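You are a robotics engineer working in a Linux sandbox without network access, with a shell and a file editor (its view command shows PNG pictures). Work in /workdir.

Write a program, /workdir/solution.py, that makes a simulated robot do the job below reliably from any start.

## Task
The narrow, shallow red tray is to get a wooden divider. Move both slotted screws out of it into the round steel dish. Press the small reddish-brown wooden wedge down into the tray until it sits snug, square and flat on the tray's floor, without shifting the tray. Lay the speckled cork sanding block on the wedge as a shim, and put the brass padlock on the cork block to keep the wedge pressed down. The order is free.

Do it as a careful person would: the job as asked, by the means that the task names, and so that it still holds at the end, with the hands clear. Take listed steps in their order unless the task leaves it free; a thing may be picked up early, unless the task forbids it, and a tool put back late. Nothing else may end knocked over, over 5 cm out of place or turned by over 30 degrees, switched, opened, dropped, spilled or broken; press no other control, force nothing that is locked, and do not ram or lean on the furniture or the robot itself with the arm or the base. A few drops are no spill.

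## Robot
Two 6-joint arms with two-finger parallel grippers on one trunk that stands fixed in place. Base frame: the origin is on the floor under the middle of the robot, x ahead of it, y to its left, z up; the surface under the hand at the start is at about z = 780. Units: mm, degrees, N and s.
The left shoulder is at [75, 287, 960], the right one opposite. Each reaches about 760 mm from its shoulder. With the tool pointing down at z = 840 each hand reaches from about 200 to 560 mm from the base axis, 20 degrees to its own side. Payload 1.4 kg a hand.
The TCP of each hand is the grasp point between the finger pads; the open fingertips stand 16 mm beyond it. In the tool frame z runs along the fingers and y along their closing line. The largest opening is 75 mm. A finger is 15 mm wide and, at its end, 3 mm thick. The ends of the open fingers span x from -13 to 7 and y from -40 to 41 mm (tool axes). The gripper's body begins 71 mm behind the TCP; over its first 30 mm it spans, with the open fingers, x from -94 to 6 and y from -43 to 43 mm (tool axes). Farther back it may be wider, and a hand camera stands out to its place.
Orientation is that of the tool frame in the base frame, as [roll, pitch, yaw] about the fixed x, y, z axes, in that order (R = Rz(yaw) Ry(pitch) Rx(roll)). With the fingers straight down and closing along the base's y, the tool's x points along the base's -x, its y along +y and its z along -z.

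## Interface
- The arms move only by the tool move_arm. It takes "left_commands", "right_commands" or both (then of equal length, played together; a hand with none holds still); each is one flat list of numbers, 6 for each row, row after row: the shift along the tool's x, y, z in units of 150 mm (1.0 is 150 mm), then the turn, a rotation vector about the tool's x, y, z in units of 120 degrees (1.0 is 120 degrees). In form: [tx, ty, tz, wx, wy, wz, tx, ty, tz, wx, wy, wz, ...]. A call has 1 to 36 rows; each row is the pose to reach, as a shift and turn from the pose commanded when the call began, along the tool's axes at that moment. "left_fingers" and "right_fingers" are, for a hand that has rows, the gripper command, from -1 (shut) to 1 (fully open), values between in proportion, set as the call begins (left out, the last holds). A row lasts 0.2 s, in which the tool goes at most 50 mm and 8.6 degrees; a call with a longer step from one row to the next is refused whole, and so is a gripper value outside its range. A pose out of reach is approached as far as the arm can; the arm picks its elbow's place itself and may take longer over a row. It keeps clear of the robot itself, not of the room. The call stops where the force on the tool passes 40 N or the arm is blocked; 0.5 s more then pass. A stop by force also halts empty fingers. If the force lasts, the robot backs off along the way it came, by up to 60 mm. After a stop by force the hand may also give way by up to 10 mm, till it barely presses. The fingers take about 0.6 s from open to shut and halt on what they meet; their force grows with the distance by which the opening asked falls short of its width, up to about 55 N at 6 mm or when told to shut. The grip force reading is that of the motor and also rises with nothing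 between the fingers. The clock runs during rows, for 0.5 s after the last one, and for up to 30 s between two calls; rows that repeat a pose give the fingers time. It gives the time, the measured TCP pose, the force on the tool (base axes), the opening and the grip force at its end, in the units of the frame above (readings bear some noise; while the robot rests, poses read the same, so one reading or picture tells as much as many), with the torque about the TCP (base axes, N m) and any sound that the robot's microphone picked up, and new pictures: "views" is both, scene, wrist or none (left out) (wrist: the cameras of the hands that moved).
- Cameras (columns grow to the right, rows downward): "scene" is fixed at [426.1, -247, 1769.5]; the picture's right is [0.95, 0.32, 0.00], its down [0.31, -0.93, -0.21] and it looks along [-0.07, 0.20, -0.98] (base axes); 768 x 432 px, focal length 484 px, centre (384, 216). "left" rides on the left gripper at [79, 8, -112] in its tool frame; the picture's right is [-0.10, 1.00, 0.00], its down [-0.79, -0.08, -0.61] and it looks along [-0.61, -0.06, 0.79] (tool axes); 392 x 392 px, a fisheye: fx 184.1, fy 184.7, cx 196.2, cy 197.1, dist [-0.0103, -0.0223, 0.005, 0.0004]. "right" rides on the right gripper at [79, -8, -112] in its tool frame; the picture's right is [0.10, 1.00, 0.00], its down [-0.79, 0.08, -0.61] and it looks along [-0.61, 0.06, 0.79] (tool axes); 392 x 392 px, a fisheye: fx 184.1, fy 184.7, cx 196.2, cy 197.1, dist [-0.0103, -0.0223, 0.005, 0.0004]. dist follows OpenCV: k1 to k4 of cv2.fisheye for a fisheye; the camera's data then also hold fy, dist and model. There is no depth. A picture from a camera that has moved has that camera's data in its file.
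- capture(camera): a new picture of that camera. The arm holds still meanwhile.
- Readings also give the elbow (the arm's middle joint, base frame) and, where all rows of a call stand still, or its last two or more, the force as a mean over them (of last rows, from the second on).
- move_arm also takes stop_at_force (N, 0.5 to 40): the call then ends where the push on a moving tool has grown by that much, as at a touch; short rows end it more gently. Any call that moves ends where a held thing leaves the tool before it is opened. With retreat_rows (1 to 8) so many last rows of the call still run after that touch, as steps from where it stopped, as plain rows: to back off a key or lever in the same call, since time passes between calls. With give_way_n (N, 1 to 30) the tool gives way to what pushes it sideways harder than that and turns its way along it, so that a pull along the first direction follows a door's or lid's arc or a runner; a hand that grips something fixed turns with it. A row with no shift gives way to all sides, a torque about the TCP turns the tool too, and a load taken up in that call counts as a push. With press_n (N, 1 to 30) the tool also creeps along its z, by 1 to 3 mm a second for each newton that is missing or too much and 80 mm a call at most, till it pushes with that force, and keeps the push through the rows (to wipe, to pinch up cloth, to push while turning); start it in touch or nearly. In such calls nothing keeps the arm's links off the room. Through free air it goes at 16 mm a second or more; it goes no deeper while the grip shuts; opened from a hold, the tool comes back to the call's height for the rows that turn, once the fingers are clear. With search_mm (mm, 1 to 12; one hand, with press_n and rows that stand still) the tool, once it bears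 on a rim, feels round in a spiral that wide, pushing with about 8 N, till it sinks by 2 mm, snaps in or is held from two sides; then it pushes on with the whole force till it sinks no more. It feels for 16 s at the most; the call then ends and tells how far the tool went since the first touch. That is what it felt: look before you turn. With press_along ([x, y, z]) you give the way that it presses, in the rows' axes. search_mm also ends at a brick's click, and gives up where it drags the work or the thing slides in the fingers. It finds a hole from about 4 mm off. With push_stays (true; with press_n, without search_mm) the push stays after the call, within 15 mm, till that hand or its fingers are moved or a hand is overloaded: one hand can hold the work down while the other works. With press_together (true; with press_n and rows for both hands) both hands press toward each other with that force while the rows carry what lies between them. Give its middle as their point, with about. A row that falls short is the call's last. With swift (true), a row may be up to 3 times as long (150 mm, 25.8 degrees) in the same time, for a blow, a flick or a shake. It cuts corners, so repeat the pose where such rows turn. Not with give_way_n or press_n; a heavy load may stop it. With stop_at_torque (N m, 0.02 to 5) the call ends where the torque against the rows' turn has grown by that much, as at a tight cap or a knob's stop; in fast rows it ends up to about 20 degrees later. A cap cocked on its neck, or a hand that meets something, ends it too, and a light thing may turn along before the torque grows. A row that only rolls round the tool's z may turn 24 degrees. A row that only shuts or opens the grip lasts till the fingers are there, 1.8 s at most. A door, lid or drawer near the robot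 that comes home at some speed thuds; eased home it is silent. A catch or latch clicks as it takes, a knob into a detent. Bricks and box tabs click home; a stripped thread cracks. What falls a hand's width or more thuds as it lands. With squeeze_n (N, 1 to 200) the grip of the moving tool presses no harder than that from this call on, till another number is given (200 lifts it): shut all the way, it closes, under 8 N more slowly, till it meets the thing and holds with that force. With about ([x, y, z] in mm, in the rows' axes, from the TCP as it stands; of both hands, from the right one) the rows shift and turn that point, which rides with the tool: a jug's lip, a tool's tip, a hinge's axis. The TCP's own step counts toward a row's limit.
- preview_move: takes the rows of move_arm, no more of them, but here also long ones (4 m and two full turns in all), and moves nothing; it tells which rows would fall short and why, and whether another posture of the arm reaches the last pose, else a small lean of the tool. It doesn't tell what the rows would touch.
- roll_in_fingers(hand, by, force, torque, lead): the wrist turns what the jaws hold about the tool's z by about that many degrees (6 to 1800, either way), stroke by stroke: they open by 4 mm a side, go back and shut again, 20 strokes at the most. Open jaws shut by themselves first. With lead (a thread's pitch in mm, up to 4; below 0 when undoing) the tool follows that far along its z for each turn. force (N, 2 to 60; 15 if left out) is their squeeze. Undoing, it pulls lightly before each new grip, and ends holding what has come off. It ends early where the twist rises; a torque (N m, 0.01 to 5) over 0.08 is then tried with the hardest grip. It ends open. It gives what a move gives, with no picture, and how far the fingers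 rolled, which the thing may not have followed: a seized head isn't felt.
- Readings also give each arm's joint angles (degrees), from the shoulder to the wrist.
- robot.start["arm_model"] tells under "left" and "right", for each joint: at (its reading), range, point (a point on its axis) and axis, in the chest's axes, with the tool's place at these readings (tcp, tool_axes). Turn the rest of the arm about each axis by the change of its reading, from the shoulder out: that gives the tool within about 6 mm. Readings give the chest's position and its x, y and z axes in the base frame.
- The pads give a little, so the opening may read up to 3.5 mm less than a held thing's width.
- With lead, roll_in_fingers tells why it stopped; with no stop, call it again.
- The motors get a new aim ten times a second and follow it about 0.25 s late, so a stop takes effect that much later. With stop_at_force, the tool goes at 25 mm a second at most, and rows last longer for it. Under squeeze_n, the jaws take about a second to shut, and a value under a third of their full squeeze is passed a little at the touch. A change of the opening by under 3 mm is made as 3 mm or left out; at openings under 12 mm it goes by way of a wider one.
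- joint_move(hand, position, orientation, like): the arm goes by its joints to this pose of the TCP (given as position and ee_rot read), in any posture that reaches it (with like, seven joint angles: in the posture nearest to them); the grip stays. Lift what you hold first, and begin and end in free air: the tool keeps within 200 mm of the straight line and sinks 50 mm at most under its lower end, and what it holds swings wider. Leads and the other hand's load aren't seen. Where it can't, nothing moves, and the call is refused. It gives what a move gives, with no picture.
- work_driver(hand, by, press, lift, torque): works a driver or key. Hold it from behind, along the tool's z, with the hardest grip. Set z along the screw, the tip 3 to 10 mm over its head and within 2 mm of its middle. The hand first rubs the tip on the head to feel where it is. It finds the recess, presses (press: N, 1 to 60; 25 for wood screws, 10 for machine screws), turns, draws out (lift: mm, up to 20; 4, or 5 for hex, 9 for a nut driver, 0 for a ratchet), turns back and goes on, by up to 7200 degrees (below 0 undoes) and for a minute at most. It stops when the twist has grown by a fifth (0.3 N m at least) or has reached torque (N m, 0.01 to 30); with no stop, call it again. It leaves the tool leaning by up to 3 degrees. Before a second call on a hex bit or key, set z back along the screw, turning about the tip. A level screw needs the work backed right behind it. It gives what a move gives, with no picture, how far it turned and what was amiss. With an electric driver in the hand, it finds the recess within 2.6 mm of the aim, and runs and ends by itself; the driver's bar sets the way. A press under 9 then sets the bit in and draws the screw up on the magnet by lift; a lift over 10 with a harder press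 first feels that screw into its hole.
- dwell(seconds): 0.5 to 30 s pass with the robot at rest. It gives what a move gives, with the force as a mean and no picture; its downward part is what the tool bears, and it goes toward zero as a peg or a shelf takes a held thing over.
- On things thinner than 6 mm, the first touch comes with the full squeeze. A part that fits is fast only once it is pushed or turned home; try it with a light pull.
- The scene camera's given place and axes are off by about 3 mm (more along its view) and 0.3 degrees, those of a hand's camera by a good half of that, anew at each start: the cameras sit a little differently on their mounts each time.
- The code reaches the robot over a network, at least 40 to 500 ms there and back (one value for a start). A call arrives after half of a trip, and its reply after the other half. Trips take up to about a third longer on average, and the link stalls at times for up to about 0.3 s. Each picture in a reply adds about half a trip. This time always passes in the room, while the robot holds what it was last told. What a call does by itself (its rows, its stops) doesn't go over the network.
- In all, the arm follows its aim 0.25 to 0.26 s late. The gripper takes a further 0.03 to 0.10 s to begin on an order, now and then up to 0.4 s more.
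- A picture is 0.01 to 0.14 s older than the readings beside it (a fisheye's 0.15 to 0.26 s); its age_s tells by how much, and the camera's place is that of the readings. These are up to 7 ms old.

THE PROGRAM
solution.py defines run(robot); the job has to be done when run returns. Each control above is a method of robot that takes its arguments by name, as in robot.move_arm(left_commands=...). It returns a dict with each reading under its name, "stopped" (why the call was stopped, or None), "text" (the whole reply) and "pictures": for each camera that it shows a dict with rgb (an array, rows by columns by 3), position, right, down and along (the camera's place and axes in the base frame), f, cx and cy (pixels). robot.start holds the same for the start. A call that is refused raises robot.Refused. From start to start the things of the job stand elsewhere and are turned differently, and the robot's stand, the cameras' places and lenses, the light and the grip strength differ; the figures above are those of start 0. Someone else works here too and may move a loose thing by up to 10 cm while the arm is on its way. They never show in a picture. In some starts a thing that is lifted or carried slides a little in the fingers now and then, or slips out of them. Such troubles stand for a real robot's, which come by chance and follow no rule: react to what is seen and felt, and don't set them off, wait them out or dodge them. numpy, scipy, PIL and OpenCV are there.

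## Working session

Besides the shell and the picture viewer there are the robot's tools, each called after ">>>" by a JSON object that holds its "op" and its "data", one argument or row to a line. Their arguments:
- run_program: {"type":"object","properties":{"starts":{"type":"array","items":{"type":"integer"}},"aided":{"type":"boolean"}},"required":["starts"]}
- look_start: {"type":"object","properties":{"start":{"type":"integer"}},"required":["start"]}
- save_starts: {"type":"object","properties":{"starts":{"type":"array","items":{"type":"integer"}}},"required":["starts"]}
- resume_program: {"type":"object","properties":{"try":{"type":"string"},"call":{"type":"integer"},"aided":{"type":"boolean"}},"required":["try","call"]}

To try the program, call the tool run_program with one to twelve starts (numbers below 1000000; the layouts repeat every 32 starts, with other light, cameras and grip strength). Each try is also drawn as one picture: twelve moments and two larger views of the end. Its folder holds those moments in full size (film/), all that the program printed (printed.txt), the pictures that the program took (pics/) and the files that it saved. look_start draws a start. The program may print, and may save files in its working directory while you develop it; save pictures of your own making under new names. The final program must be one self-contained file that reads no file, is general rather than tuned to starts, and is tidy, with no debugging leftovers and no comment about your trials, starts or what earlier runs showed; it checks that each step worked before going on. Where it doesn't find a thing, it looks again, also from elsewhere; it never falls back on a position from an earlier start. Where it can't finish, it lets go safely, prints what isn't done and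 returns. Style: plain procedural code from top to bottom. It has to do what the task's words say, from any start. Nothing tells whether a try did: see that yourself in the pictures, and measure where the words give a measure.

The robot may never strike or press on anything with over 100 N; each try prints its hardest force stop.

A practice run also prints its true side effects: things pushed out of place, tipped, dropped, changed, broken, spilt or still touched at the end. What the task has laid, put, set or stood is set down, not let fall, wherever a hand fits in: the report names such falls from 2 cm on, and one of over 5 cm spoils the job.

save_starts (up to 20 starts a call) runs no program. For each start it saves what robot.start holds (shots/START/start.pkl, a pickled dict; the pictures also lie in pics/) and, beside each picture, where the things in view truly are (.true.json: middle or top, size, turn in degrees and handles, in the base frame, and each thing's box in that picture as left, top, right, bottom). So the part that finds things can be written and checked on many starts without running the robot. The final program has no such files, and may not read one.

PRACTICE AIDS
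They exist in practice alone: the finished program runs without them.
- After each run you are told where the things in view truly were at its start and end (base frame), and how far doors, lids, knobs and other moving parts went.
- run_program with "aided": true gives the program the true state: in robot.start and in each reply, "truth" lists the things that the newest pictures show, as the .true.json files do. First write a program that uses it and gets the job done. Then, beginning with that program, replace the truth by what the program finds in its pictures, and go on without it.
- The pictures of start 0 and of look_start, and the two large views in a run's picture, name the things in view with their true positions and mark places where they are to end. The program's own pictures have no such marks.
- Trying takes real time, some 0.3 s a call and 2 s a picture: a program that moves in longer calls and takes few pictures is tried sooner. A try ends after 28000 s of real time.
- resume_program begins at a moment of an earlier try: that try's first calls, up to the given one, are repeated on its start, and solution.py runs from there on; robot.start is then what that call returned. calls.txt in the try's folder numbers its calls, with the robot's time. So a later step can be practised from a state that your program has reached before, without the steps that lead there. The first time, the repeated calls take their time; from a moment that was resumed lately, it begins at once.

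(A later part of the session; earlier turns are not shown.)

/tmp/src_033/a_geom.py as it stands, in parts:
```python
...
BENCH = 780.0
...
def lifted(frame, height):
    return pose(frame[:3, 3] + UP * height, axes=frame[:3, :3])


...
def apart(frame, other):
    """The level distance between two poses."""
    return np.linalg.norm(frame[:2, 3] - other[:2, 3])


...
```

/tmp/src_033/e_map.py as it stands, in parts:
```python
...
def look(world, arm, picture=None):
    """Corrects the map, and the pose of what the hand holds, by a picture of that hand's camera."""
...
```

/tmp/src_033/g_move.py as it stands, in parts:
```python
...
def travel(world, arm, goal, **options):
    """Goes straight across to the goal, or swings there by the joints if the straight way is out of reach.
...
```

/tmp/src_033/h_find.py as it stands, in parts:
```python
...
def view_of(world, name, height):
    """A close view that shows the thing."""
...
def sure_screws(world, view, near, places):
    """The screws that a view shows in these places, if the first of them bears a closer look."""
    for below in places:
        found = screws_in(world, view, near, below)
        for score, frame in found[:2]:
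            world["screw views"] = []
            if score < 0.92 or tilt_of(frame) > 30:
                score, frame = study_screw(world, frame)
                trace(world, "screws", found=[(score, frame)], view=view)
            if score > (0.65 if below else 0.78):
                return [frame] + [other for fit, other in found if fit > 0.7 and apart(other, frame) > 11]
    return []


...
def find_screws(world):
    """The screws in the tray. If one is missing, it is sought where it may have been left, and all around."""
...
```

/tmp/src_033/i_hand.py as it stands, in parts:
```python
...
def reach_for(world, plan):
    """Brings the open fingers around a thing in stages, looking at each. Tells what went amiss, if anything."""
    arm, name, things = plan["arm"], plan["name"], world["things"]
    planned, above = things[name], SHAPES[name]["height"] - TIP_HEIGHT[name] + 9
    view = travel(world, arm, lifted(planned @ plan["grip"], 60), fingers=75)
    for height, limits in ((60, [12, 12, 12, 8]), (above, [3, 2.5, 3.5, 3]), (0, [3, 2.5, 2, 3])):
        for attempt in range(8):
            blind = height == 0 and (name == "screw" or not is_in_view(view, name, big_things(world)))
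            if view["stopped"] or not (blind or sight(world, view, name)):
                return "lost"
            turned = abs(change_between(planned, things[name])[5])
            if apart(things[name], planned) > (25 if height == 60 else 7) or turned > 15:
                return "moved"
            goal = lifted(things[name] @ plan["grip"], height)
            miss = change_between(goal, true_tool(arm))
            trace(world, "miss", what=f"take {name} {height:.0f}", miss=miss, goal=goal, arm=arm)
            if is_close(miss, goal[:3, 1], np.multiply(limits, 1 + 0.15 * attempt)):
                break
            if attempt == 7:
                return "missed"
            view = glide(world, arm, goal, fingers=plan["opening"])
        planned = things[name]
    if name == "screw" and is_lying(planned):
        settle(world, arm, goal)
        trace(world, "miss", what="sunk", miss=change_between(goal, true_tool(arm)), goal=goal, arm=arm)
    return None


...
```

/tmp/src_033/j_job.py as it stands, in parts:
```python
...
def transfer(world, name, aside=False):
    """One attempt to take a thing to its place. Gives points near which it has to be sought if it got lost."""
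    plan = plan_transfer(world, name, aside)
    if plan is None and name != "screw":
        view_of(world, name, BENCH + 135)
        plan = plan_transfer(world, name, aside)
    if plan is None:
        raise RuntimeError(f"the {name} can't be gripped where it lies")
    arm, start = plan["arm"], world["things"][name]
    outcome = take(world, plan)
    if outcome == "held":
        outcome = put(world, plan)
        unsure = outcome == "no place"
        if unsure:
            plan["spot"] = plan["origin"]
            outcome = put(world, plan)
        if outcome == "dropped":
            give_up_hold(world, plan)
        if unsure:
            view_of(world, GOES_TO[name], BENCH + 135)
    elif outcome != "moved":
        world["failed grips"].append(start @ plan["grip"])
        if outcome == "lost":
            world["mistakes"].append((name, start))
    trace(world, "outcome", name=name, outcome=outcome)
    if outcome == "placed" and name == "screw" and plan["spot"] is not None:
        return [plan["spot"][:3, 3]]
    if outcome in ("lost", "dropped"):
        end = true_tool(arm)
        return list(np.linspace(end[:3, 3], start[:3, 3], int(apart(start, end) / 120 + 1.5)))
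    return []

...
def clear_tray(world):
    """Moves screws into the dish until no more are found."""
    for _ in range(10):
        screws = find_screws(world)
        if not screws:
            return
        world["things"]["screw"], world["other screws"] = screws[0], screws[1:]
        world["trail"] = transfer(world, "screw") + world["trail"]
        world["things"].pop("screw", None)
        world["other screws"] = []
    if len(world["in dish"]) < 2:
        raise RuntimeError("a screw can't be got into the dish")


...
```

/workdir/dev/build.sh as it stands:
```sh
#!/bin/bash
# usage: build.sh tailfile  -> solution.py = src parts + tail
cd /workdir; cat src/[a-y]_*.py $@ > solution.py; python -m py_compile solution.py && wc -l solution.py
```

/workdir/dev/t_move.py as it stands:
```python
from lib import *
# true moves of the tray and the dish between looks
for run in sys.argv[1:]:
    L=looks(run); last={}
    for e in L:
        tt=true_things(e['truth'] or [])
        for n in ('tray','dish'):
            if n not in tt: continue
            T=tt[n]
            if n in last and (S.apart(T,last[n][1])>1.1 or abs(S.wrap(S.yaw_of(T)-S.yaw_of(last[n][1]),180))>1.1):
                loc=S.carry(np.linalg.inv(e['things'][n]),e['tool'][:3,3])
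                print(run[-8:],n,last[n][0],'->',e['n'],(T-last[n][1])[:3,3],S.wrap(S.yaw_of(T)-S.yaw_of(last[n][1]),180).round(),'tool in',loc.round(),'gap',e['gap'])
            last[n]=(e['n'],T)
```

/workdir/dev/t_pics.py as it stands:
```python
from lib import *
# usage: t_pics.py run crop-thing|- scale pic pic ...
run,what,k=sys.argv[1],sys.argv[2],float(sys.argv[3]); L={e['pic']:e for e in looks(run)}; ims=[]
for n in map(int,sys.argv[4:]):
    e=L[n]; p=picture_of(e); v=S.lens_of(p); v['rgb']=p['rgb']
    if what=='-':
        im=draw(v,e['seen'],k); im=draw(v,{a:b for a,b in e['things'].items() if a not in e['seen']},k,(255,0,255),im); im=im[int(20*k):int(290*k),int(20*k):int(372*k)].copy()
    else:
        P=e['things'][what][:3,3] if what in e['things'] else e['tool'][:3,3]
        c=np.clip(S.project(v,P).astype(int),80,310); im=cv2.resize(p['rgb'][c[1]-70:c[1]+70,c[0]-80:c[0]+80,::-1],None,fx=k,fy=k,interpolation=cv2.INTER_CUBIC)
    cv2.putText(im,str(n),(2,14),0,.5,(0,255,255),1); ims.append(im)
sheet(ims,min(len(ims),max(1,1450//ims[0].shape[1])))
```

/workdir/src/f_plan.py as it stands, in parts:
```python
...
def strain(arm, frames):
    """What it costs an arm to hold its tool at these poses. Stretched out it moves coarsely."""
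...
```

>>> {"op": "run_program", "data": {
  "starts": [97,100,107,109,111,112,114,121,129,130,132,135],
  "aided": true
}}

```text
start 97: the program ran to its end; ended at 372 s after 118 calls; force stops 0; side effects: none; picture: runs/034_start97/film.png
truly, at the start (base frame, mm): slotted screw middle [648.0, -74.0, 791.0], turned 170.0 degrees; steel dish middle [624.0, 72.0, 790.0], turned -156.0 degrees; slotted screw middle [603.0, -66.0, 791.0], turned 170.0 degrees; wood offcut middle [467.0, -75.0, 789.0], turned 134.0 degrees; screw tray top [628.0, -70.0, 784.0], turned 170.0 degrees; sanding block middle [487.0, -209.0, 795.0], turned 101.0 degrees; padlock middle [433.0, 111.0, 787.0], turned -7.0 degrees; red screw tray middle [628.0, -70.0, 786.0], turned 170.0 degrees; stay nut middle [605.0, 63.0, 788.0], turned -156.0 degrees; stay nut middle [626.0, 93.0, 788.0], turned -106.0 degrees; stay nut middle [641.0, 60.0, 788.0], turned -131.0 degrees; middle bench drawer middle [540.0, 60.0, 650.0], slid to 0.0 (shut 0.0, open 328.0)
truly, at the end (base frame, mm): slotted screw middle [622.0, 77.0, 787.0], turned 37.0 degrees; steel dish middle [624.0, 72.0, 790.0], turned -156.0 degrees; slotted screw middle [611.0, 49.0, 787.0], turned 45.0 degrees; wood offcut middle [632.0, -75.0, 793.0], turned 80.0 degrees; screw tray top [634.0, -74.0, 784.0], turned 170.0 degrees; sanding block middle [630.0, -79.0, 817.0], turned 19.0 degrees; padlock middle [637.0, -76.0, 839.0], turned -70.0 degrees; right bench drawer middle [540.0, -434.0, 650.0], slid to 0.0 (shut 0.0, open 328.0); left bench drawer middle [541.0, 553.0, 650.0], slid to 0.0 (shut 0.0, open 328.0)
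truly, parts that move: middle bench drawer slides from 0 (shut) to 328 (open) mm: 0 at the start, 0 to 0 on the way, 0 at the end; right bench drawer slides from 0 (shut) to 328 (open) mm: 0 at the start, 0 to 0 on the way, 0 at the end; near latch rod of the blue locker door slides from 0 (shut) to 16 (open) mm: 0 at the start, 0 to 0 on the way, 0 at the end; left bench drawer slides from 0 (shut) to 328 (open) mm: 0 at the start, 0 to 0 on the way, 0 at the end; latch spindle of the blue locker door turns from 0 (shut) to 60 (open) degrees: 0 at the start, 0 to 0 on the way, 0 at the end
The job is done.
calls 118 t 372.1

start 100: the program ran to its end; ended at 443 s after 143 calls; force stops 0; side effects: none; picture: runs/034_start100/film.png
truly, at the start (base frame, mm): steel dish middle [578.0, 251.0, 790.0], turned 179.0 degrees; wood offcut middle [458.0, -61.0, 789.0], turned 154.0 degrees; screw tray top [625.0, 14.0, 784.0], turned 163.0 degrees; sanding block middle [625.0, -156.0, 795.0], turned 27.0 degrees; padlock middle [458.0, 254.0, 787.0], turned -73.0 degrees; stay nut middle [557.0, 251.0, 788.0], turned 179.0 degrees; stay nut middle [588.0, 233.0, 788.0], turned -156.0 degrees; stay nut middle [589.0, 269.0, 788.0], turned -131.0 degrees; red screw tray middle [625.0, 14.0, 786.0], turned 163.0 degrees; middle bench drawer middle [540.0, 160.0, 650.0], slid to 0.0 (shut 0.0, open 328.0); narrow cupboard door middle [355.0, -808.0, 748.0], turned to 86.0 degrees (shut 0.0, open 88.0)
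truly, at the end (base frame, mm): steel dish middle [578.0, 251.0, 790.0], turned 179.0 degrees; wood offcut middle [626.0, 15.0, 793.0], turned 73.0 degrees; screw tray top [627.0, 13.0, 784.0], turned 163.0 degrees; sanding block middle [629.0, 12.0, 817.0], turned 30.0 degrees; padlock middle [634.0, 9.0, 839.0], turned -107.0 degrees; stay nut middle [557.0, 251.0, 788.0], turned 179.0 degrees; stay nut middle [589.0, 269.0, 788.0], turned -131.0 degrees; stay nut middle [588.0, 233.0, 788.0], turned -156.0 degrees
truly, parts that move: middle bench drawer slides from 0 (shut) to 328 (open) mm: 0 at the start, 0 to 0 on the way, 0 at the end; narrow cupboard door turns from 0 (shut) to 88 (open) degrees: 86 at the start, 86 to 86 on the way, 86 at the end; near latch rod of the blue locker door slides from 0 (shut) to 16 (open) mm: 0 at the start, 0 to 0 on the way, 0 at the end; right bench drawer slides from 0 (shut) to 328 (open) mm: 0 at the start, 0 to 0 on the way, 0 at the end; latch spindle of the blue locker door turns from 0 (shut) to 60 (open) degrees: 0 at the start, 0 to 0 on the way, 0 at the end; left bench drawer slides from 0 (shut) to 328 (open) mm: 0 at the start, 0 to 0 on the way, 0 at the end
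The job is done.
calls 143 t 442.6

start 107: the program ran to its end; ended at 297 s after 102 calls; force stops 0; side effects: none; picture: runs/034_start107/film.png
truly, at the start (base frame, mm): steel dish middle [647.0, 168.0, 790.0], turned 5.0 degrees; wood offcut middle [496.0, -21.0, 789.0], turned -53.0 degrees; screw tray top [598.0, 19.0, 784.0], turned -105.0 degrees; sanding block middle [519.0, -193.0, 795.0], turned 4.0 degrees; padlock middle [538.0, 212.0, 787.0], turned -5.0 degrees; red screw tray middle [598.0, 19.0, 786.0], turned -105.0 degrees; stay nut middle [638.0, 149.0, 788.0], turned 55.0 degrees; stay nut middle [635.0, 185.0, 788.0], turned 30.0 degrees; stay nut middle [668.0, 169.0, 788.0], turned 5.0 degrees; middle bench drawer middle [590.0, 110.0, 650.0], slid to 0.0 (shut 0.0, open 328.0)
truly, at the end (base frame, mm): steel dish middle [647.0, 168.0, 790.0], turned 5.0 degrees; wood offcut middle [598.0, 17.0, 793.0], turned -14.0 degrees; screw tray top [598.0, 19.0, 784.0], turned -105.0 degrees; sanding block middle [594.0, 18.0, 817.0], turned 30.0 degrees; padlock middle [603.0, 19.0, 839.0], turned -102.0 degrees
truly, parts that move: middle bench drawer slides from 0 (shut) to 328 (open) mm: 0 at the start, 0 to 0 on the way, 0 at the end; near latch rod of the blue locker door slides from 0 (shut) to 16 (open) mm: 0 at the start, 0 to 0 on the way, 0 at the end; latch spindle of the blue locker door turns from 0 (shut) to 60 (open) degrees: 0 at the start, 0 to 0 on the way, 0 at the end; right bench drawer slides from 0 (shut) to 328 (open) mm: 0 at the start, 0 to 0 on the way, 0 at the end; left bench drawer slides from 0 (shut) to 328 (open) mm: 0 at the start, 0 to 0 on the way, 0 at the end
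The job is done.
calls 102 t 296.6

start 109: the program ran to its end; ended at 344 s after 103 calls; force stops 0; side effects: none; picture: runs/034_start109/film.png
truly, at the start (base frame, mm): slotted screw middle [620.0, -50.0, 791.0], turned 180.0 degrees; steel dish middle [634.0, 73.0, 790.0], turned 102.0 degrees; slotted screw middle [575.0, -50.0, 791.0], turned 180.0 degrees; wood offcut middle [478.0, -167.0, 789.0], turned 63.0 degrees; screw tray top [600.0, -50.0, 784.0], turned 180.0 degrees; sanding block middle [601.0, -154.0, 795.0], turned -168.0 degrees; padlock middle [493.0, 164.0, 787.0], turned -7.0 degrees; stay nut middle [619.0, 59.0, 788.0], turned 127.0 degrees; stay nut middle [630.0, 93.0, 788.0], turned 102.0 degrees; red screw tray middle [600.0, -50.0, 786.0], turned 180.0 degrees; stay nut middle [654.0, 67.0, 788.0], turned 152.0 degrees; middle bench drawer middle [540.0, 60.0, 650.0], slid to 0.0 (shut 0.0, open 328.0)
truly, at the end (base frame, mm): slotted screw middle [621.0, 74.0, 791.0], turned -166.0 degrees; steel dish middle [634.0, 73.0, 790.0], turned 102.0 degrees; slotted screw middle [629.0, 81.0, 791.0], turned -165.0 degrees; wood offcut middle [599.0, -49.0, 793.0], turned 92.0 degrees; screw tray top [600.0, -50.0, 784.0], turned 180.0 degrees; sanding block middle [600.0, -53.0, 817.0], turned 180.0 degrees; padlock middle [605.0, -52.0, 839.0], turned -88.0 degrees; right bench drawer middle [540.0, -434.0, 650.0], slid to 0.0 (shut 0.0, open 328.0); left bench drawer middle [541.0, 553.0, 650.0], slid to 0.0 (shut 0.0, open 328.0)
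truly, parts that move: middle bench drawer slides from 0 (shut) to 328 (open) mm: 0 at the start, 0 to 0 on the way, 0 at the end; right bench drawer slides from 0 (shut) to 328 (open) mm: 0 at the start, 0 to 0 on the way, 0 at the end; near latch rod of the blue locker door slides from 0 (shut) to 16 (open) mm: 0 at the start, 0 to 0 on the way, 0 at the end; latch spindle of the blue locker door turns from 0 (shut) to 60 (open) degrees: 0 at the start, 0 to 0 on the way, 0 at the end; left bench drawer slides from 0 (shut) to 328 (open) mm: 0 at the start, 0 to 0 on the way, 0 at the end
The job is done.
calls 103 t 343.9

start 111: the program ran to its end; ended at 266 s after 89 calls; force stops 0; side effects: none; picture: runs/034_start111/film.png
truly, at the start (base frame, mm): steel dish middle [631.0, 277.0, 790.0], turned -104.0 degrees; wood offcut middle [474.0, -221.0, 789.0], turned -140.0 degrees; screw tray top [535.0, 69.0, 784.0], turned 15.0 degrees; sanding block middle [600.0, -227.0, 795.0], turned 106.0 degrees; padlock middle [471.0, 177.0, 787.0], turned -116.0 degrees; red screw tray middle [535.0, 69.0, 786.0], turned 15.0 degrees; stay nut middle [616.0, 291.0, 788.0], turned -54.0 degrees
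truly, at the end (base frame, mm): steel dish middle [631.0, 277.0, 790.0], turned -104.0 degrees; wood offcut middle [534.0, 68.0, 793.0], turned -75.0 degrees; screw tray top [536.0, 68.0, 784.0], turned 15.0 degrees; sanding block middle [538.0, 72.0, 817.0], turned -166.0 degrees; padlock middle [537.0, 69.0, 839.0], turned -121.0 degrees; stay nut middle [616.0, 291.0, 788.0], turned -54.0 degrees
truly, parts that move: middle bench drawer slides from 0 (shut) to 328 (open) mm: 0 at the start, 0 to 0 on the way, 0 at the end; near latch rod of the blue locker door slides from 0 (shut) to 16 (open) mm: 0 at the start, 0 to 0 on the way, 0 at the end; latch spindle of the blue locker door turns from 0 (shut) to 60 (open) degrees: 0 at the start, 0 to 0 on the way, 0 at the end; left bench drawer slides from 0 (shut) to 328 (open) mm: 0 at the start, 0 to 0 on the way, 0 at the end; right bench drawer slides from 0 (shut) to 328 (open) mm: 0 at the start, 0 to 0 on the way, 0 at the end
The job is done.
calls 89 t 266.3

start 112: the program ran to its end; ended at 256 s after 80 calls; force stops 0; side effects: none; picture: runs/034_start112/film.png
truly, at the start (base frame, mm): steel dish middle [582.0, 231.0, 790.0], turned 66.0 degrees; wood offcut middle [440.0, -94.0, 789.0], turned 59.0 degrees; screw tray top [500.0, 80.0, 784.0], turned 172.0 degrees; sanding block middle [633.0, -116.0, 795.0], turned 46.0 degrees; padlock middle [443.0, 298.0, 787.0], turned 50.0 degrees; red screw tray middle [500.0, 80.0, 786.0], turned 172.0 degrees; stay nut middle [561.0, 228.0, 788.0], turned 91.0 degrees; stay nut middle [591.0, 250.0, 788.0], turned 66.0 degrees; stay nut middle [595.0, 214.0, 788.0], turned 116.0 degrees; middle bench drawer middle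 [540.0, 160.0, 650.0], slid to 0.0 (shut 0.0, open 328.0)
truly, at the end (base frame, mm): steel dish middle [582.0, 231.0, 790.0], turned 66.0 degrees; wood offcut middle [500.0, 81.0, 793.0], turned 82.0 degrees; screw tray top [500.0, 80.0, 784.0], turned 172.0 degrees; sanding block middle [498.0, 81.0, 817.0], turned 82.0 degrees; padlock middle [492.0, 78.0, 839.0], turned 81.0 degrees; stay nut middle [561.0, 228.0, 788.0], turned 91.0 degrees; stay nut middle [591.0, 250.0, 788.0], turned 66.0 degrees; stay nut middle [595.0, 214.0, 788.0], turned 116.0 degrees; right bench drawer middle [540.0, -334.0, 650.0], slid to 0.0 (shut 0.0, open 328.0)
truly, parts that move: middle bench drawer slides from 0 (shut) to 328 (open) mm: 0 at the start, 0 to 0 on the way, 0 at the end; right bench drawer slides from 0 (shut) to 328 (open) mm: 0 at the start, 0 to 0 on the way, 0 at the end; near latch rod of the blue locker door slides from 0 (shut) to 16 (open) mm: 0 at the start, 0 to 0 on the way, 0 at the end; latch spindle of the blue locker door turns from 0 (shut) to 60 (open) degrees: 0 at the start, 0 to 0 on the way, 0 at the end; left bench drawer slides from 0 (shut) to 328 (open) mm: 0 at the start, 0 to 0 on the way, 0 at the end
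The job is done.
calls 80 t 255.4

start 114: the program ran to its end; ended at 144 s after 43 calls; force stops 0; side effects: none; picture: runs/034_start114/film.png
truly, at the start (base frame, mm): slotted screw middle [622.0, 30.0, 791.0], turned -156.0 degrees; steel dish middle [568.0, 170.0, 790.0], turned 9.0 degrees; slotted screw middle [581.0, 12.0, 791.0], turned -156.0 degrees; wood offcut middle [413.0, -80.0, 789.0], turned -77.0 degrees; screw tray top [604.0, 22.0, 784.0], turned -156.0 degrees; sanding block middle [577.0, -178.0, 795.0], turned 76.0 degrees; padlock middle [415.0, 137.0, 787.0], turned 137.0 degrees; stay nut middle [561.0, 150.0, 788.0], turned 59.0 degrees; stay nut middle [555.0, 186.0, 788.0], turned 34.0 degrees; stay nut middle [589.0, 173.0, 788.0], turned 9.0 degrees; red screw tray middle [604.0, 22.0, 786.0], turned -156.0 degrees; middle bench drawer middle [540.0, 160.0, 650.0], slid to 0.0 (shut 0.0, open 328.0)
truly, at the end (base frame, mm): slotted screw middle [565.0, 167.0, 787.0], turned -120.0 degrees; steel dish middle [568.0, 170.0, 790.0], turned 9.0 degrees; slotted screw middle [548.0, 162.0, 787.0], turned -157.0 degrees; wood offcut middle [413.0, -80.0, 789.0], turned -77.0 degrees; screw tray top [604.0, 22.0, 784.0], turned -156.0 degrees; sanding block middle [577.0, -178.0, 795.0], turned 76.0 degrees; padlock middle [415.0, 137.0, 787.0], turned 137.0 degrees; stay nut middle [555.0, 186.0, 788.0], turned 34.0 degrees; right bench drawer middle [540.0, -334.0, 650.0], slid to 0.0 (shut 0.0, open 328.0); narrow cupboard door middle [355.0, -808.0, 748.0], turned to 86.0 degrees (shut 0.0, open 88.0)
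truly, parts that move: middle bench drawer slides from 0 (shut) to 328 (open) mm: 0 at the start, 0 to 0 on the way, 0 at the end; narrow cupboard door turns from 0 (shut) to 88 (open) degrees: 86 at the start, 86 to 86 on the way, 86 at the end; near latch rod of the blue locker door slides from 0 (shut) to 16 (open) mm: 0 at the start, 0 to 0 on the way, 0 at the end; right bench drawer slides from 0 (shut) to 328 (open) mm: 0 at the start, 0 to 0 on the way, 0 at the end; latch spindle of the blue locker door turns from 0 (shut) to 60 (open) degrees: 0 at the start, 0 to 0 on the way, 0 at the end
Stopped: the screw can't be gripped where it lies
Not done: the wedge square and flat in the tray; the wedge pressed down; the cork block on the wedge; the padlock on the cork block.
calls 43 t 143.5

start 121: the program ran to its end; ended at 252 s after 88 calls; force stops 0; side effects: none; picture: runs/034_start121/film.png
truly, at the start (base frame, mm): steel dish middle [487.0, 221.0, 790.0], turned 124.0 degrees; wood offcut middle [503.0, -125.0, 789.0], turned 3.0 degrees; screw tray top [566.0, 33.0, 784.0], turned -92.0 degrees; sanding block middle [484.0, -310.0, 795.0], turned -127.0 degrees; padlock middle [468.0, -13.0, 787.0], turned -82.0 degrees; stay nut middle [478.0, 202.0, 788.0], turned 149.0 degrees; stay nut middle [475.0, 238.0, 788.0], turned 124.0 degrees; stay nut middle [508.0, 222.0, 788.0], turned 174.0 degrees; red screw tray middle [566.0, 33.0, 786.0], turned -92.0 degrees; middle bench drawer middle [490.0, 60.0, 650.0], slid to 0.0 (shut 0.0, open 328.0)
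truly, at the end (base frame, mm): steel dish middle [487.0, 221.0, 790.0], turned 124.0 degrees; wood offcut middle [567.0, 33.0, 793.0], turned -3.0 degrees; screw tray top [566.0, 33.0, 784.0], turned -93.0 degrees; sanding block middle [566.0, 35.0, 817.0], turned -153.0 degrees; padlock middle [570.0, 35.0, 839.0], turned -93.0 degrees; stay nut middle [475.0, 238.0, 788.0], turned 124.0 degrees; stay nut middle [478.0, 202.0, 788.0], turned 149.0 degrees; stay nut middle [508.0, 223.0, 788.0], turned 174.0 degrees; right bench drawer middle [490.0, -434.0, 650.0], slid to 0.0 (shut 0.0, open 328.0); left bench drawer middle [491.0, 553.0, 650.0], slid to 0.0 (shut 0.0, open 328.0)
truly, parts that move: middle bench drawer slides from 0 (shut) to 328 (open) mm: 0 at the start, 0 to 0 on the way, 0 at the end; left bench drawer slides from 0 (shut) to 328 (open) mm: 0 at the start, 0 to 0 on the way, 0 at the end; right bench drawer slides from 0 (shut) to 328 (open) mm: 0 at the start, 0 to 0 on the way, 0 at the end; near latch rod of the blue locker door slides from 0 (shut) to 16 (open) mm: 0 at the start, 0 to 0 on the way, 0 at the end; latch spindle of the blue locker door turns from 0 (shut) to 60 (open) degrees: 0 at the start, 0 to 0 on the way, 0 at the end
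The job is done.
calls 88 t 251.8

start 129: the program ran to its end; ended at 259 s after 83 calls; force stops 0; side effects: none; picture: runs/034_start129/film.png
truly, at the start (base frame, mm): slotted screw middle [648.0, -74.0, 791.0], turned 170.0 degrees; steel dish middle [624.0, 72.0, 790.0], turned -155.0 degrees; slotted screw middle [603.0, -66.0, 791.0], turned 170.0 degrees; wood offcut middle [467.0, -75.0, 789.0], turned 134.0 degrees; screw tray top [628.0, -70.0, 784.0], turned 170.0 degrees; sanding block middle [487.0, -209.0, 795.0], turned 101.0 degrees; padlock middle [433.0, 111.0, 787.0], turned -7.0 degrees; stay nut middle [605.0, 63.0, 788.0], turned -156.0 degrees; stay nut middle [626.0, 93.0, 788.0], turned -105.0 degrees; stay nut middle [641.0, 60.0, 788.0], turned -131.0 degrees; middle bench drawer middle [540.0, 60.0, 650.0], slid to 0.0 (shut 0.0, open 328.0); red screw tray middle [628.0, -70.0, 786.0], turned 170.0 degrees
truly, at the end (base frame, mm): slotted screw middle [602.0, 50.0, 787.0], turned -91.0 degrees; steel dish middle [624.0, 72.0, 790.0], turned -156.0 degrees; slotted screw middle [613.0, 72.0, 791.0], turned -176.0 degrees; wood offcut middle [629.0, -69.0, 793.0], turned 81.0 degrees; screw tray top [629.0, -70.0, 784.0], turned 170.0 degrees; sanding block middle [629.0, -72.0, 817.0], turned 19.0 degrees; padlock middle [631.0, -71.0, 839.0], turned -70.0 degrees; right bench drawer middle [540.0, -433.0, 650.0], slid to 0.0 (shut 0.0, open 328.0); left bench drawer middle [540.0, 553.0, 650.0], slid to 0.0 (shut 0.0, open 328.0)
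truly, parts that move: middle bench drawer slides from 0 (shut) to 328 (open) mm: 0 at the start, 0 to 0 on the way, 0 at the end; right bench drawer slides from 0 (shut) to 328 (open) mm: 0 at the start, 0 to 0 on the way, 0 at the end; near latch rod of the blue locker door slides from 0 (shut) to 16 (open) mm: 0 at the start, 0 to 0 on the way, 0 at the end; latch spindle of the blue locker door turns from 0 (shut) to 60 (open) degrees: 0 at the start, 0 to 0 on the way, 0 at the end; left bench drawer slides from 0 (shut) to 328 (open) mm: 0 at the start, 0 to 0 on the way, 0 at the end
The job is done.
calls 83 t 259.2

start 130: the program ran to its end; ended at 362 s after 106 calls; force stops 0; side effects: none; picture: runs/034_start130/film.png
truly, at the start (base frame, mm): steel dish middle [475.0, 258.0, 790.0], turned 13.0 degrees; wood offcut middle [536.0, -109.0, 789.0], turned -11.0 degrees; screw tray top [567.0, 22.0, 784.0], turned 162.0 degrees; sanding block middle [534.0, -249.0, 795.0], turned 80.0 degrees; padlock middle [378.0, 94.0, 787.0], turned -24.0 degrees; stay nut middle [469.0, 238.0, 788.0], turned 63.0 degrees; stay nut middle [461.0, 273.0, 788.0], turned 38.0 degrees; stay nut middle [496.0, 262.0, 788.0], turned 13.0 degrees; red screw tray middle [567.0, 22.0, 786.0], turned 162.0 degrees; middle bench drawer middle [490.0, 110.0, 650.0], slid to 0.0 (shut 0.0, open 328.0)
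truly, at the end (base frame, mm): steel dish middle [475.0, 258.0, 790.0], turned 13.0 degrees; wood offcut middle [568.0, 26.0, 793.0], turned 74.0 degrees; screw tray top [568.0, 23.0, 784.0], turned 162.0 degrees; sanding block middle [572.0, 26.0, 817.0], turned 27.0 degrees; padlock middle [555.0, 24.0, 839.0], turned 71.0 degrees; stay nut middle [461.0, 273.0, 788.0], turned 38.0 degrees; stay nut middle [469.0, 238.0, 788.0], turned 63.0 degrees; stay nut middle [496.0, 262.0, 788.0], turned 13.0 degrees; right bench drawer middle [490.0, -384.0, 650.0], slid to 0.0 (shut 0.0, open 328.0); left bench drawer middle [491.0, 603.0, 650.0], slid to 0.0 (shut 0.0, open 328.0)
truly, parts that move: middle bench drawer slides from 0 (shut) to 328 (open) mm: 0 at the start, 0 to 0 on the way, 0 at the end; left bench drawer slides from 0 (shut) to 328 (open) mm: 0 at the start, 0 to 0 on the way, 0 at the end; right bench drawer slides from 0 (shut) to 328 (open) mm: 0 at the start, 0 to 0 on the way, 0 at the end; near latch rod of the blue locker door slides from 0 (shut) to 16 (open) mm: 0 at the start, 0 to 0 on the way, 0 at the end; latch spindle of the blue locker door turns from 0 (shut) to 60 (open) degrees: 0 at the start, 0 to 0 on the way, 0 at the end
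The job is done.
calls 106 t 361.5

start 132: the program ran to its end; ended at 336 s after 103 calls; force stops 0; side effects: none; picture: runs/034_start132/film.png
truly, at the start (base frame, mm): slotted screw middle [644.0, 8.0, 791.0], turned 163.0 degrees; steel dish middle [578.0, 251.0, 790.0], turned 179.0 degrees; slotted screw middle [601.0, 21.0, 791.0], turned 163.0 degrees; wood offcut middle [458.0, -61.0, 789.0], turned 154.0 degrees; screw tray top [625.0, 14.0, 784.0], turned 163.0 degrees; sanding block middle [625.0, -156.0, 795.0], turned 27.0 degrees; padlock middle [458.0, 254.0, 787.0], turned -73.0 degrees; stay nut middle [557.0, 251.0, 788.0], turned 179.0 degrees; stay nut middle [588.0, 233.0, 788.0], turned -156.0 degrees; stay nut middle [589.0, 269.0, 788.0], turned -131.0 degrees; red screw tray middle [625.0, 14.0, 786.0], turned 163.0 degrees; middle bench drawer middle [540.0, 160.0, 650.0], slid to 0.0 (shut 0.0, open 328.0)
truly, at the end (base frame, mm): steel dish middle [578.0, 251.0, 790.0], turned 179.0 degrees; wood offcut middle [629.0, 13.0, 793.0], turned 74.0 degrees; screw tray top [626.0, 14.0, 784.0], turned 163.0 degrees; sanding block middle [632.0, 13.0, 817.0], turned 29.0 degrees; padlock middle [632.0, 7.0, 839.0], turned -107.0 degrees; stay nut middle [557.0, 251.0, 788.0], turned 179.0 degrees; stay nut middle [589.0, 269.0, 788.0], turned -131.0 degrees; stay nut middle [588.0, 233.0, 788.0], turned -156.0 degrees; narrow cupboard door middle [355.0, -808.0, 748.0], turned to 86.0 degrees (shut 0.0, open 88.0)
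truly, parts that move: middle bench drawer slides from 0 (shut) to 328 (open) mm: 0 at the start, 0 to 0 on the way, 0 at the end; narrow cupboard door turns from 0 (shut) to 88 (open) degrees: 86 at the start, 86 to 86 on the way, 86 at the end; near latch rod of the blue locker door slides from 0 (shut) to 16 (open) mm: 0 at the start, 0 to 0 on the way, 0 at the end; right bench drawer slides from 0 (shut) to 328 (open) mm: 0 at the start, 0 to 0 on the way, 0 at the end; latch spindle of the blue locker door turns from 0 (shut) to 60 (open) degrees: 0 at the start, 0 to 0 on the way, 0 at the end; left bench drawer slides from 0 (shut) to 328 (open) mm: 0 at the start, 0 to 0 on the way, 0 at the end
The job is done.
calls 103 t 335.8

start 135: the program ran to its end; ended at 229 s after 78 calls; force stops 0; side effects: none; picture: runs/034_start135/film.png
truly, at the start (base frame, mm): slotted screw middle [500.0, -105.0, 791.0], turned 150.0 degrees; steel dish middle [414.0, 57.0, 790.0], turned -173.0 degrees; slotted screw middle [461.0, -83.0, 791.0], turned 150.0 degrees; wood offcut middle [358.0, -201.0, 789.0], turned 164.0 degrees; screw tray top [483.0, -95.0, 784.0], turned 150.0 degrees; sanding block middle [398.0, -317.0, 795.0], turned 49.0 degrees; padlock middle [263.0, -119.0, 787.0], turned 2.0 degrees; stay nut middle [393.0, 54.0, 788.0], turned -173.0 degrees; stay nut middle [422.0, 76.0, 788.0], turned -123.0 degrees; stay nut middle [427.0, 40.0, 788.0], turned -148.0 degrees; red screw tray middle [483.0, -95.0, 786.0], turned 150.0 degrees; middle bench drawer middle [390.0, 10.0, 650.0], slid to 0.0 (shut 0.0, open 328.0); hardwood block middle [590.0, -435.0, 805.0], turned -177.0 degrees; right bench drawer middle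 [390.0, -483.0, 650.0], slid to 0.0 (shut 0.0, open 328.0); near latch rod of the blue locker door middle [612.0, 212.0, 793.0], slid to 0.0 (shut 0.0, open 16.0); punch middle [610.0, -535.0, 791.0], turned -3.0 degrees
truly, at the end (base frame, mm): slotted screw middle [419.0, 64.0, 791.0], turned 149.0 degrees; steel dish middle [414.0, 57.0, 790.0], turned -173.0 degrees; slotted screw middle [418.0, 51.0, 791.0], turned 102.0 degrees; wood offcut middle [482.0, -96.0, 793.0], turned 60.0 degrees; screw tray top [483.0, -95.0, 784.0], turned 150.0 degrees; sanding block middle [481.0, -98.0, 817.0], turned 60.0 degrees; padlock middle [485.0, -91.0, 839.0], turned -29.0 degrees; right bench drawer middle [390.0, -483.0, 650.0], slid to 0.0 (shut 0.0, open 328.0); left bench drawer middle [391.0, 503.0, 650.0], slid to 0.0 (shut 0.0, open 328.0); hardwood block middle [590.0, -435.0, 805.0], turned -177.0 degrees; punch middle [610.0, -535.0, 791.0], turned -3.0 degrees; stay nut middle [422.0, 76.0, 788.0], turned -123.0 degrees; blue lock cover middle [660.0, 525.0, 798.0], turned -88.0 degrees; red screw tray middle [483.0, -95.0, 786.0], turned 150.0 degrees
truly, parts that move: middle bench drawer slides from 0 (shut) to 328 (open) mm: 0 at the start, 0 to 0 on the way, 0 at the end; right bench drawer slides from 0 (shut) to 328 (open) mm: 0 at the start, 0 to 0 on the way, 0 at the end; near latch rod of the blue locker door slides from 0 (shut) to 16 (open) mm: 0 at the start, 0 to 0 on the way, 0 at the end; left bench drawer slides from 0 (shut) to 328 (open) mm: 0 at the start, 0 to 0 on the way, 0 at the end; latch spindle of the blue locker door turns from 0 (shut) to 60 (open) degrees: 0 at the start, 0 to 0 on the way, 0 at the end
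The job is done.
calls 78 t 228.4
```

```bash
cd /workdir/dev; ./sm 034; python t_move.py ../runs/034_*; W=230 ./lg 034_start114 "PLAN|OUTCOME|STOP|SOUND|GRIP|screws|PLACED" 15 50
```

```text
100: scr scr (via) wed STOP@52 [wed dropped@55] wed cor cor pad 
107: scr scr wed STOP@57 [cor dropped@60] cor [pad moved@80] pad 
109: scr scr [wed moved@46] (via) wed cor pad 
111: scr scr wed cor pad 
112: scr scr wed cor pad 
114: scr scr (via) ERROR ERROR 
121: scr scr wed [cor moved@54] cor pad 
129: scr scr wed cor pad 
130: scr scr (via) wed wed [cor moved@71] cor pad 
132: scr scr (via) [wed moved@35] [wed moved@39] wed cor pad 
135: scr scr wed cor pad 
97: [scr dropped@18] (via) scr scr scr wed cor pad 
start100 tray 73 -> 77 [ 1. -1.  0.] 0.0 tool in [14. -1. 52.] gap 0.0
_start97 tray 11 -> 12 [ 1. -1.  0.] 0.0 tool in [-37.   5.  16.] gap 28.1
_start97 tray 13 -> 14 [ 4. -3.  0.] 0.0 tool in [-42.   7.  15.] gap 28.1
17 PLACED screw False [tray, dish, padlock]
17 OUTCOME {name: screw, outcome: placed}
18 screws [0.95 [575.4 12.2 790.5] yaw 0.0, 0.59 [622.2 -3.8 787.4] yaw -165.0 tilt 77.0, 0.58 [661.4 13.8 787.4] yaw 60.0 tilt 77.0, 0.56 [636. 2.8 787.4] yaw 60.0 tilt 77.0] [[565.0, 166.0, 787.0], [581.0, 12.0, 791.0]]
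18 PLAN screw 3.2 [575.4 12.2 790.5] yaw 0.0 left lean 35 cant 0 10 None
22 GRIP gap 8.5
29 PLACED screw False [tray, dish]
29 OUTCOME {name: screw, outcome: placed}
30 screws [0.59 [636. 2.8 787.4] yaw 60.0 tilt 77.0, 0.58 [661.6 14.2 787.4] yaw 45.0 tilt 77.0] [[565.0, 167.0, 787.0], [548.0, 162.0, 787.0]]
35 screws [0.57 [643.6 6.4 787.4] yaw 75.0 tilt 77.0] [[565.0, 167.0, 787.0], [548.0, 162.0, 787.0]]
40 screws [0.68 [664. 16.2 787.4] yaw 60.0 tilt 77.0] [[565.0, 167.0, 787.0], [548.0, 162.0, 787.0]]
40 PLAN none screw [664. 16.2 787.4] yaw 60.0 tilt 77.0
```

```bash
cd /workdir/dev; cat > t_scores.py <<'E'
import re,glob,sys,numpy as np
T=[];F=[]
for r in sys.argv[1:]:
  for d in sorted(glob.glob(f'../runs/{r}_*')):
    prev=None
    try: lines=open(d+'/log.txt').read().splitlines()
    except: continue
    for l in lines:
        if ' screws ' not in l: continue
        n=int(l.split()[0]); c=re.findall(r"'([\d.]+) \[ *([-\d.]+) +([-\d.]+) +([-\d.]+) *\] yaw [-\d.]+ tilt ([\d.]+)'",l)
        tr=eval(l[l.rindex(" [["):] if " [[" in l else "[]")
        study=prev is not None and len(c)==1 and n-prev in(3,4,5,6) and last and any(np.hypot(float(c[0][1])-x,float(c[0][2])-y)<15 for x,y in last)
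        if study:
            s,x,y,z,t=map(float,c[0]); dist=min([np.hypot(x-a[0],y-a[1]) for a in tr]+[99])
            (T if dist<20 else F).append((s,z>785,t,d[8:],n))
        else: last=[(float(a[1]),float(a[2])) for a in c if float(a[0])<.92 or float(a[4])>30]
        prev=n
print('true',sorted((s,'T' if z else 'B') for s,z,t,d,n in T)); print('false',sorted((s,'T' if z else 'B',d) for s,z,t,d,n in F))
E
python t_scores.py 02[4-9] 03[0-4]; W=150 ./lg 034_start97 "PLAN|OUTCOME|GRIP|screws|miss" 1 19;  python t_pics.py ../runs/034_start114 tray 2.6 25 28 29 30 31 32 2>&1 | tail -1
```

```text
true [(0.5, 'T'), (0.62, 'T'), (0.69, 'T'), (0.7, 'T'), (0.73, 'T'), (0.74, 'T'), (0.75, 'T'), (0.76, 'T'), (0.8, 'T'), (0.8, 'T'), (0.81, 'T'), (0.83, 'T'), (0.84, 'T'), (0.86, 'B'), (0.86, 'B'), (0.86, 'T'), (0.86, 'T'), (0.87, 'T'), (0.87, 'T'), (0.88, 'T'), (0.88, 'T'), (0.89, 'T'), (0.89, 'T'), (0.89, 'T'), (0.89, 'T'), (0.89, 'T'), (0.9, 'B'), (0.9, 'T'), (0.9, 'T'), (0.9, 'T'), (0.9, 'T'), (0.91, 'B'), (0.91, 'T'), (0.91, 'T'), (0.91, 'T'), (0.91, 'T'), (0.91, 'T'), (0.91, 'T'), (0.92, 'T'), (0.92, 'T'), (0.92, 'T'), (0.92, 'T'), (0.92, 'T'), (0.93, 'B'), (0.93, 'T'), (0.93, 'T'), (0.93, 'T'), (0.93, 'T'), (0.93, 'T'), (0.93, 'T'), (0.93, 'T'), (0.93, 'T'), (0.93, 'T'), (0.94, 'T'), (0.94, 'T'), (0.94, 'T'), (0.94, 'T'), (0.94, 'T'), (0.94, 'T'), (0.95, 'T'), (0.95, 'T'), (0.95, 'T'), (0.95, 'T'), (0.96, 'T'), (0.96, 'T'), (0.97, 'T')]
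false [(0.57, 'T', '034_start114'), (0.68, 'T', '034_start114')]
4 screws [0.97 [598. -59.6 790.5] yaw 0.0, 0.96 [642. -68. 790.5] yaw 0.0] [[648.0, -74.0, 791.0], [603.0, -66.0, 791.0]]
4 PLAN screw 7.3 [598. -59.6 790.5] yaw 0.0 left lean 43 cant 0 10 None
8 miss take screw 60 [-14.8 7. 5.1 -1.6 -0.3 0.7] elbow 29
9 miss take screw 60 [-7.7 4.8 -3.6 -0.1 0. 0.] elbow 16
9 miss take screw 16 [-7.7 4.8 40.9 -0.1 0. 0.] elbow 16
10 miss take screw 16 [-1.3 0.8 -3.7 -0.2 -0.2 -0.] elbow 16
10 miss take screw 0 [-1.3 0.8 11.8 -0.2 -0.2 -0.] elbow 16
11 miss take screw 0 [1.7 -1.5 3.6 -0.5 -0.4 -0.2] elbow 13
12 miss take screw 0 [-2.7 2.1 -4.9 0.2 0.4 -0.] elbow 16
13 miss take screw 0 [3.3 -1.3 14.2 -0.7 -1. 0.2] elbow 11
14 miss take screw 0 [-2.6 1.8 -6.5 0.2 0.1 -0.3] elbow 17
15 miss take screw 0 [-2.1 1.4 2.1 -0.1 0.2 0.] elbow 15
16 GRIP gap 0.0
18 OUTCOME {name: screw, outcome: dropped}
```

View /tmp/m.png

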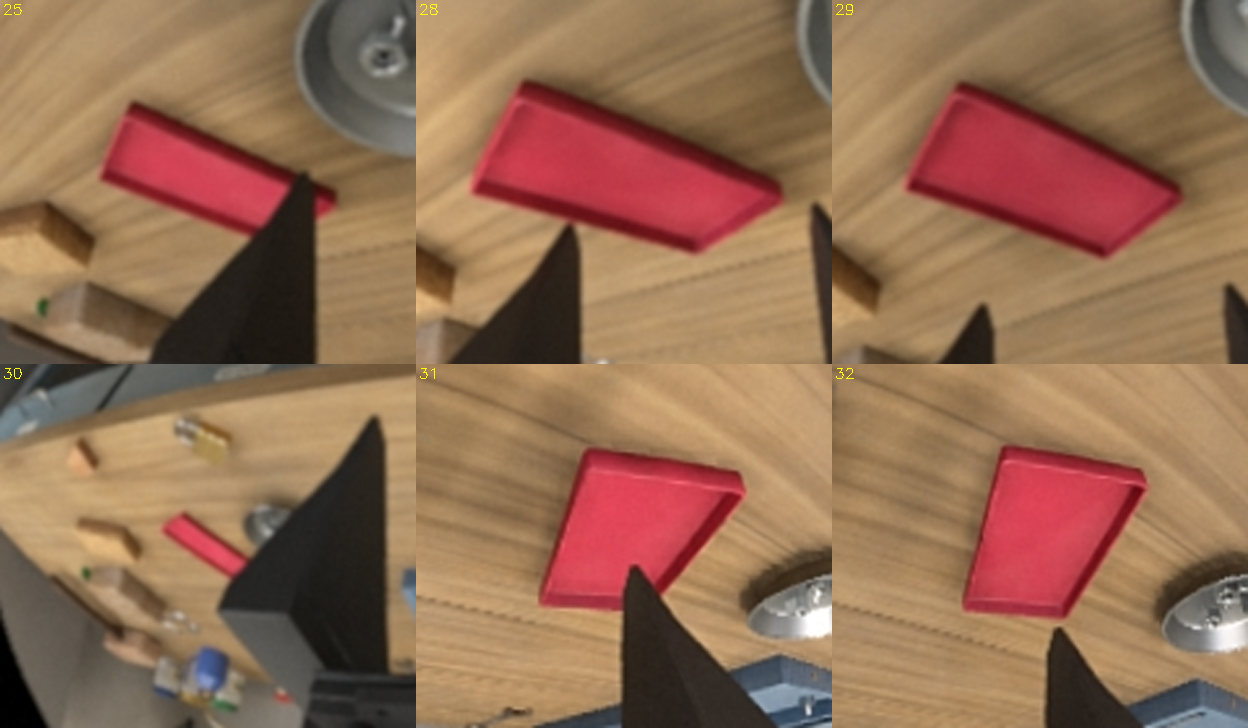

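```bash
cd /workdir; python - <<'E'
def sub(f,a,b):
    s=open('src/'+f).read(); assert s.count(a)==1,(f,a,s.count(a)); open('src/'+f,'w').write(s.replace(a,b))
sub('h_find.py','''    """The screws that a view shows in these places, if the first of them bears a closer look."""
''','''    """The screws that a view shows in these places, if the first of them bears a closer look. It has to look more
    like a screw where earlier attempts came to nothing, and when both screws should be in the dish already."""
''')
sub('h_find.py','''            if score > (0.65 if below else 0.78):
''','''            failures = sum(name == "screw" and apart(frame, place) < 8 for name, place in world["mistakes"])
            if score > min(0.9, (0.65 if below else 0.78) + 0.04 * failures + 0.2 * (len(world["in dish"]) >= 2)):
''')
sub('j_job.py','''    if plan is None and name != "screw":
        view_of(world, name, BENCH + 135)
''','''    if plan is None and name == "screw":
        world["mistakes"].append((name, world["things"][name]))
        return []
    if plan is None:
        view_of(world, name, BENCH + 135)
''')
sub('j_job.py','''        if outcome == "lost":
            world["mistakes"]''','''        if outcome == "lost" or name == "screw":
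            world["mistakes"]''')
sub('j_job.py','''    for _ in range(10):
        screws = find_screws(world)''','''    for _ in range(14):
        screws = find_screws(world)''')
sub('i_hand.py','''    view = travel(world, arm, lifted(planned @ plan["grip"], 60), fingers=75)
''','''    expected = strain(arm, [planned @ plan["grip"]])[0]
    view = travel(world, arm, lifted(planned @ plan["grip"], 60), fingers=75)
''')
sub('i_hand.py','''                return "moved"
''','''                return "moved"
            if height == 60 and strain(arm, [things[name] @ plan["grip"]])[0] > max(expected + 2.5, 8):
                return "too far"
''')
sub('j_job.py','''    elif outcome != "moved":''','''    elif outcome not in ("moved", "too far"):''')
E
cd dev; W=150 ./lg 034_start97 "look|PLAN" 3 10;  W=150 ./lg 034_start132 "PLAN|OUTCOME|spot|miss take" 29 46
```

```text
4 look 4 r [567.1 -84.6 864.7] gap 74.9 F [-8.3 -4. -1.] tra[-4.8 6.2 0. -0.2] dis[-8.4 3.9 -0. 0.2] wed[-7.4 5.7 -0. -0.2]
4 PLAN screw 7.3 [598. -59.6 790.5] yaw 0.0 left lean 43 cant 0 10 None
5 look 5 r [569.2 -83.2 908.1] gap 74.9 F [-7.4 -3.4 -2.4] tra[-4.9 6. -0. -0.3] dis[-8.5 3.8 0. 0.3] wed[-7.9 5.8 -0. -0.1] pad[-7.1 7.6 0. 0.8]
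6 look 6 r [262.4 -440.5 988.9] gap 74.9 F [-2.5 2.9 -1.9] 
8 look 7 l [576.9 -49.1 872.4] gap 74.9 F [-9.7 6.8 -0.9] tra[-3.9 4.3 0. -0.2] dis[-6.1 7.4 -0. 0.2] cor[-4.1 2.1 -0. -0.4] wed[-6.8 4.1 0. -0.]
9 look 8 l [584.5 -52.2 863.8] gap 28.1 F [3.3 -2.6 1.5] tra[-3.8 4.1 0. -0.2] dis[-6.5 7.1 0. -0.1] cor[-4. 2. -0. -0.3] wed[-6.7 3.9 0. -0.]
10 look 9 l [590. -55.7 819.2] gap 28.1 F [-6.6 4.4 0.8] tra[-3.8 4.2 0. -0.3] dis[-7.4 6.4 0. 0.1] cor[-3.8 2.1 -0. -0.3] wed[-6.5 3.8 0.1 0.1]
29 OUTCOME {name: screw, outcome: placed}
30 PLAN wedge 11.6 [459.9 -61.9 789.] yaw 154.3 right lean 10 cant -0 45.5 [440. -140. 789.] yaw 90.0
33 miss take wedge 60 [-1.4 0. 4.1 -0.3 -1. -0.5] elbow 50
33 miss take wedge 18 [-1.4 0. 46.1 -0.3 -1. -0.5] elbow 50
34 spot wedge 0.57 [471.2 42.3 789.] yaw 33.1
35 OUTCOME {name: wedge, outcome: moved}
35 PLAN wedge 8.2 [471.8 42.8 789.] yaw 33.7 left lean 43 cant -0 45.5 None
38 spot wedge 0.86 [458.5 37.5 789.] yaw 151.4
39 OUTCOME {name: wedge, outcome: moved}
39 PLAN wedge 8.8 [457.7 37. 789.] yaw 151.8 left lean 43 cant -0 45.5 None
41 miss take wedge 60 [0.8 -8.8 -3.1 0. -0.1 0.5] elbow 43
41 miss take wedge 18 [0.8 -8.8 38.9 0. -0.1 0.5] elbow 43
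42 miss take wedge 18 [1.8 -0.4 0.9 -0.2 -0.2 0.4] elbow 52
42 miss take wedge 0 [1.8 -0.4 18.9 -0.2 -0.2 0.4] elbow 52
43 miss take wedge 0 [0.8 0.7 1.7 0.1 0. 0.2] elbow 54
```

```bash
cd /workdir; dev/build.sh dev/x_trace.py
```

```text
1874 solution.py
```

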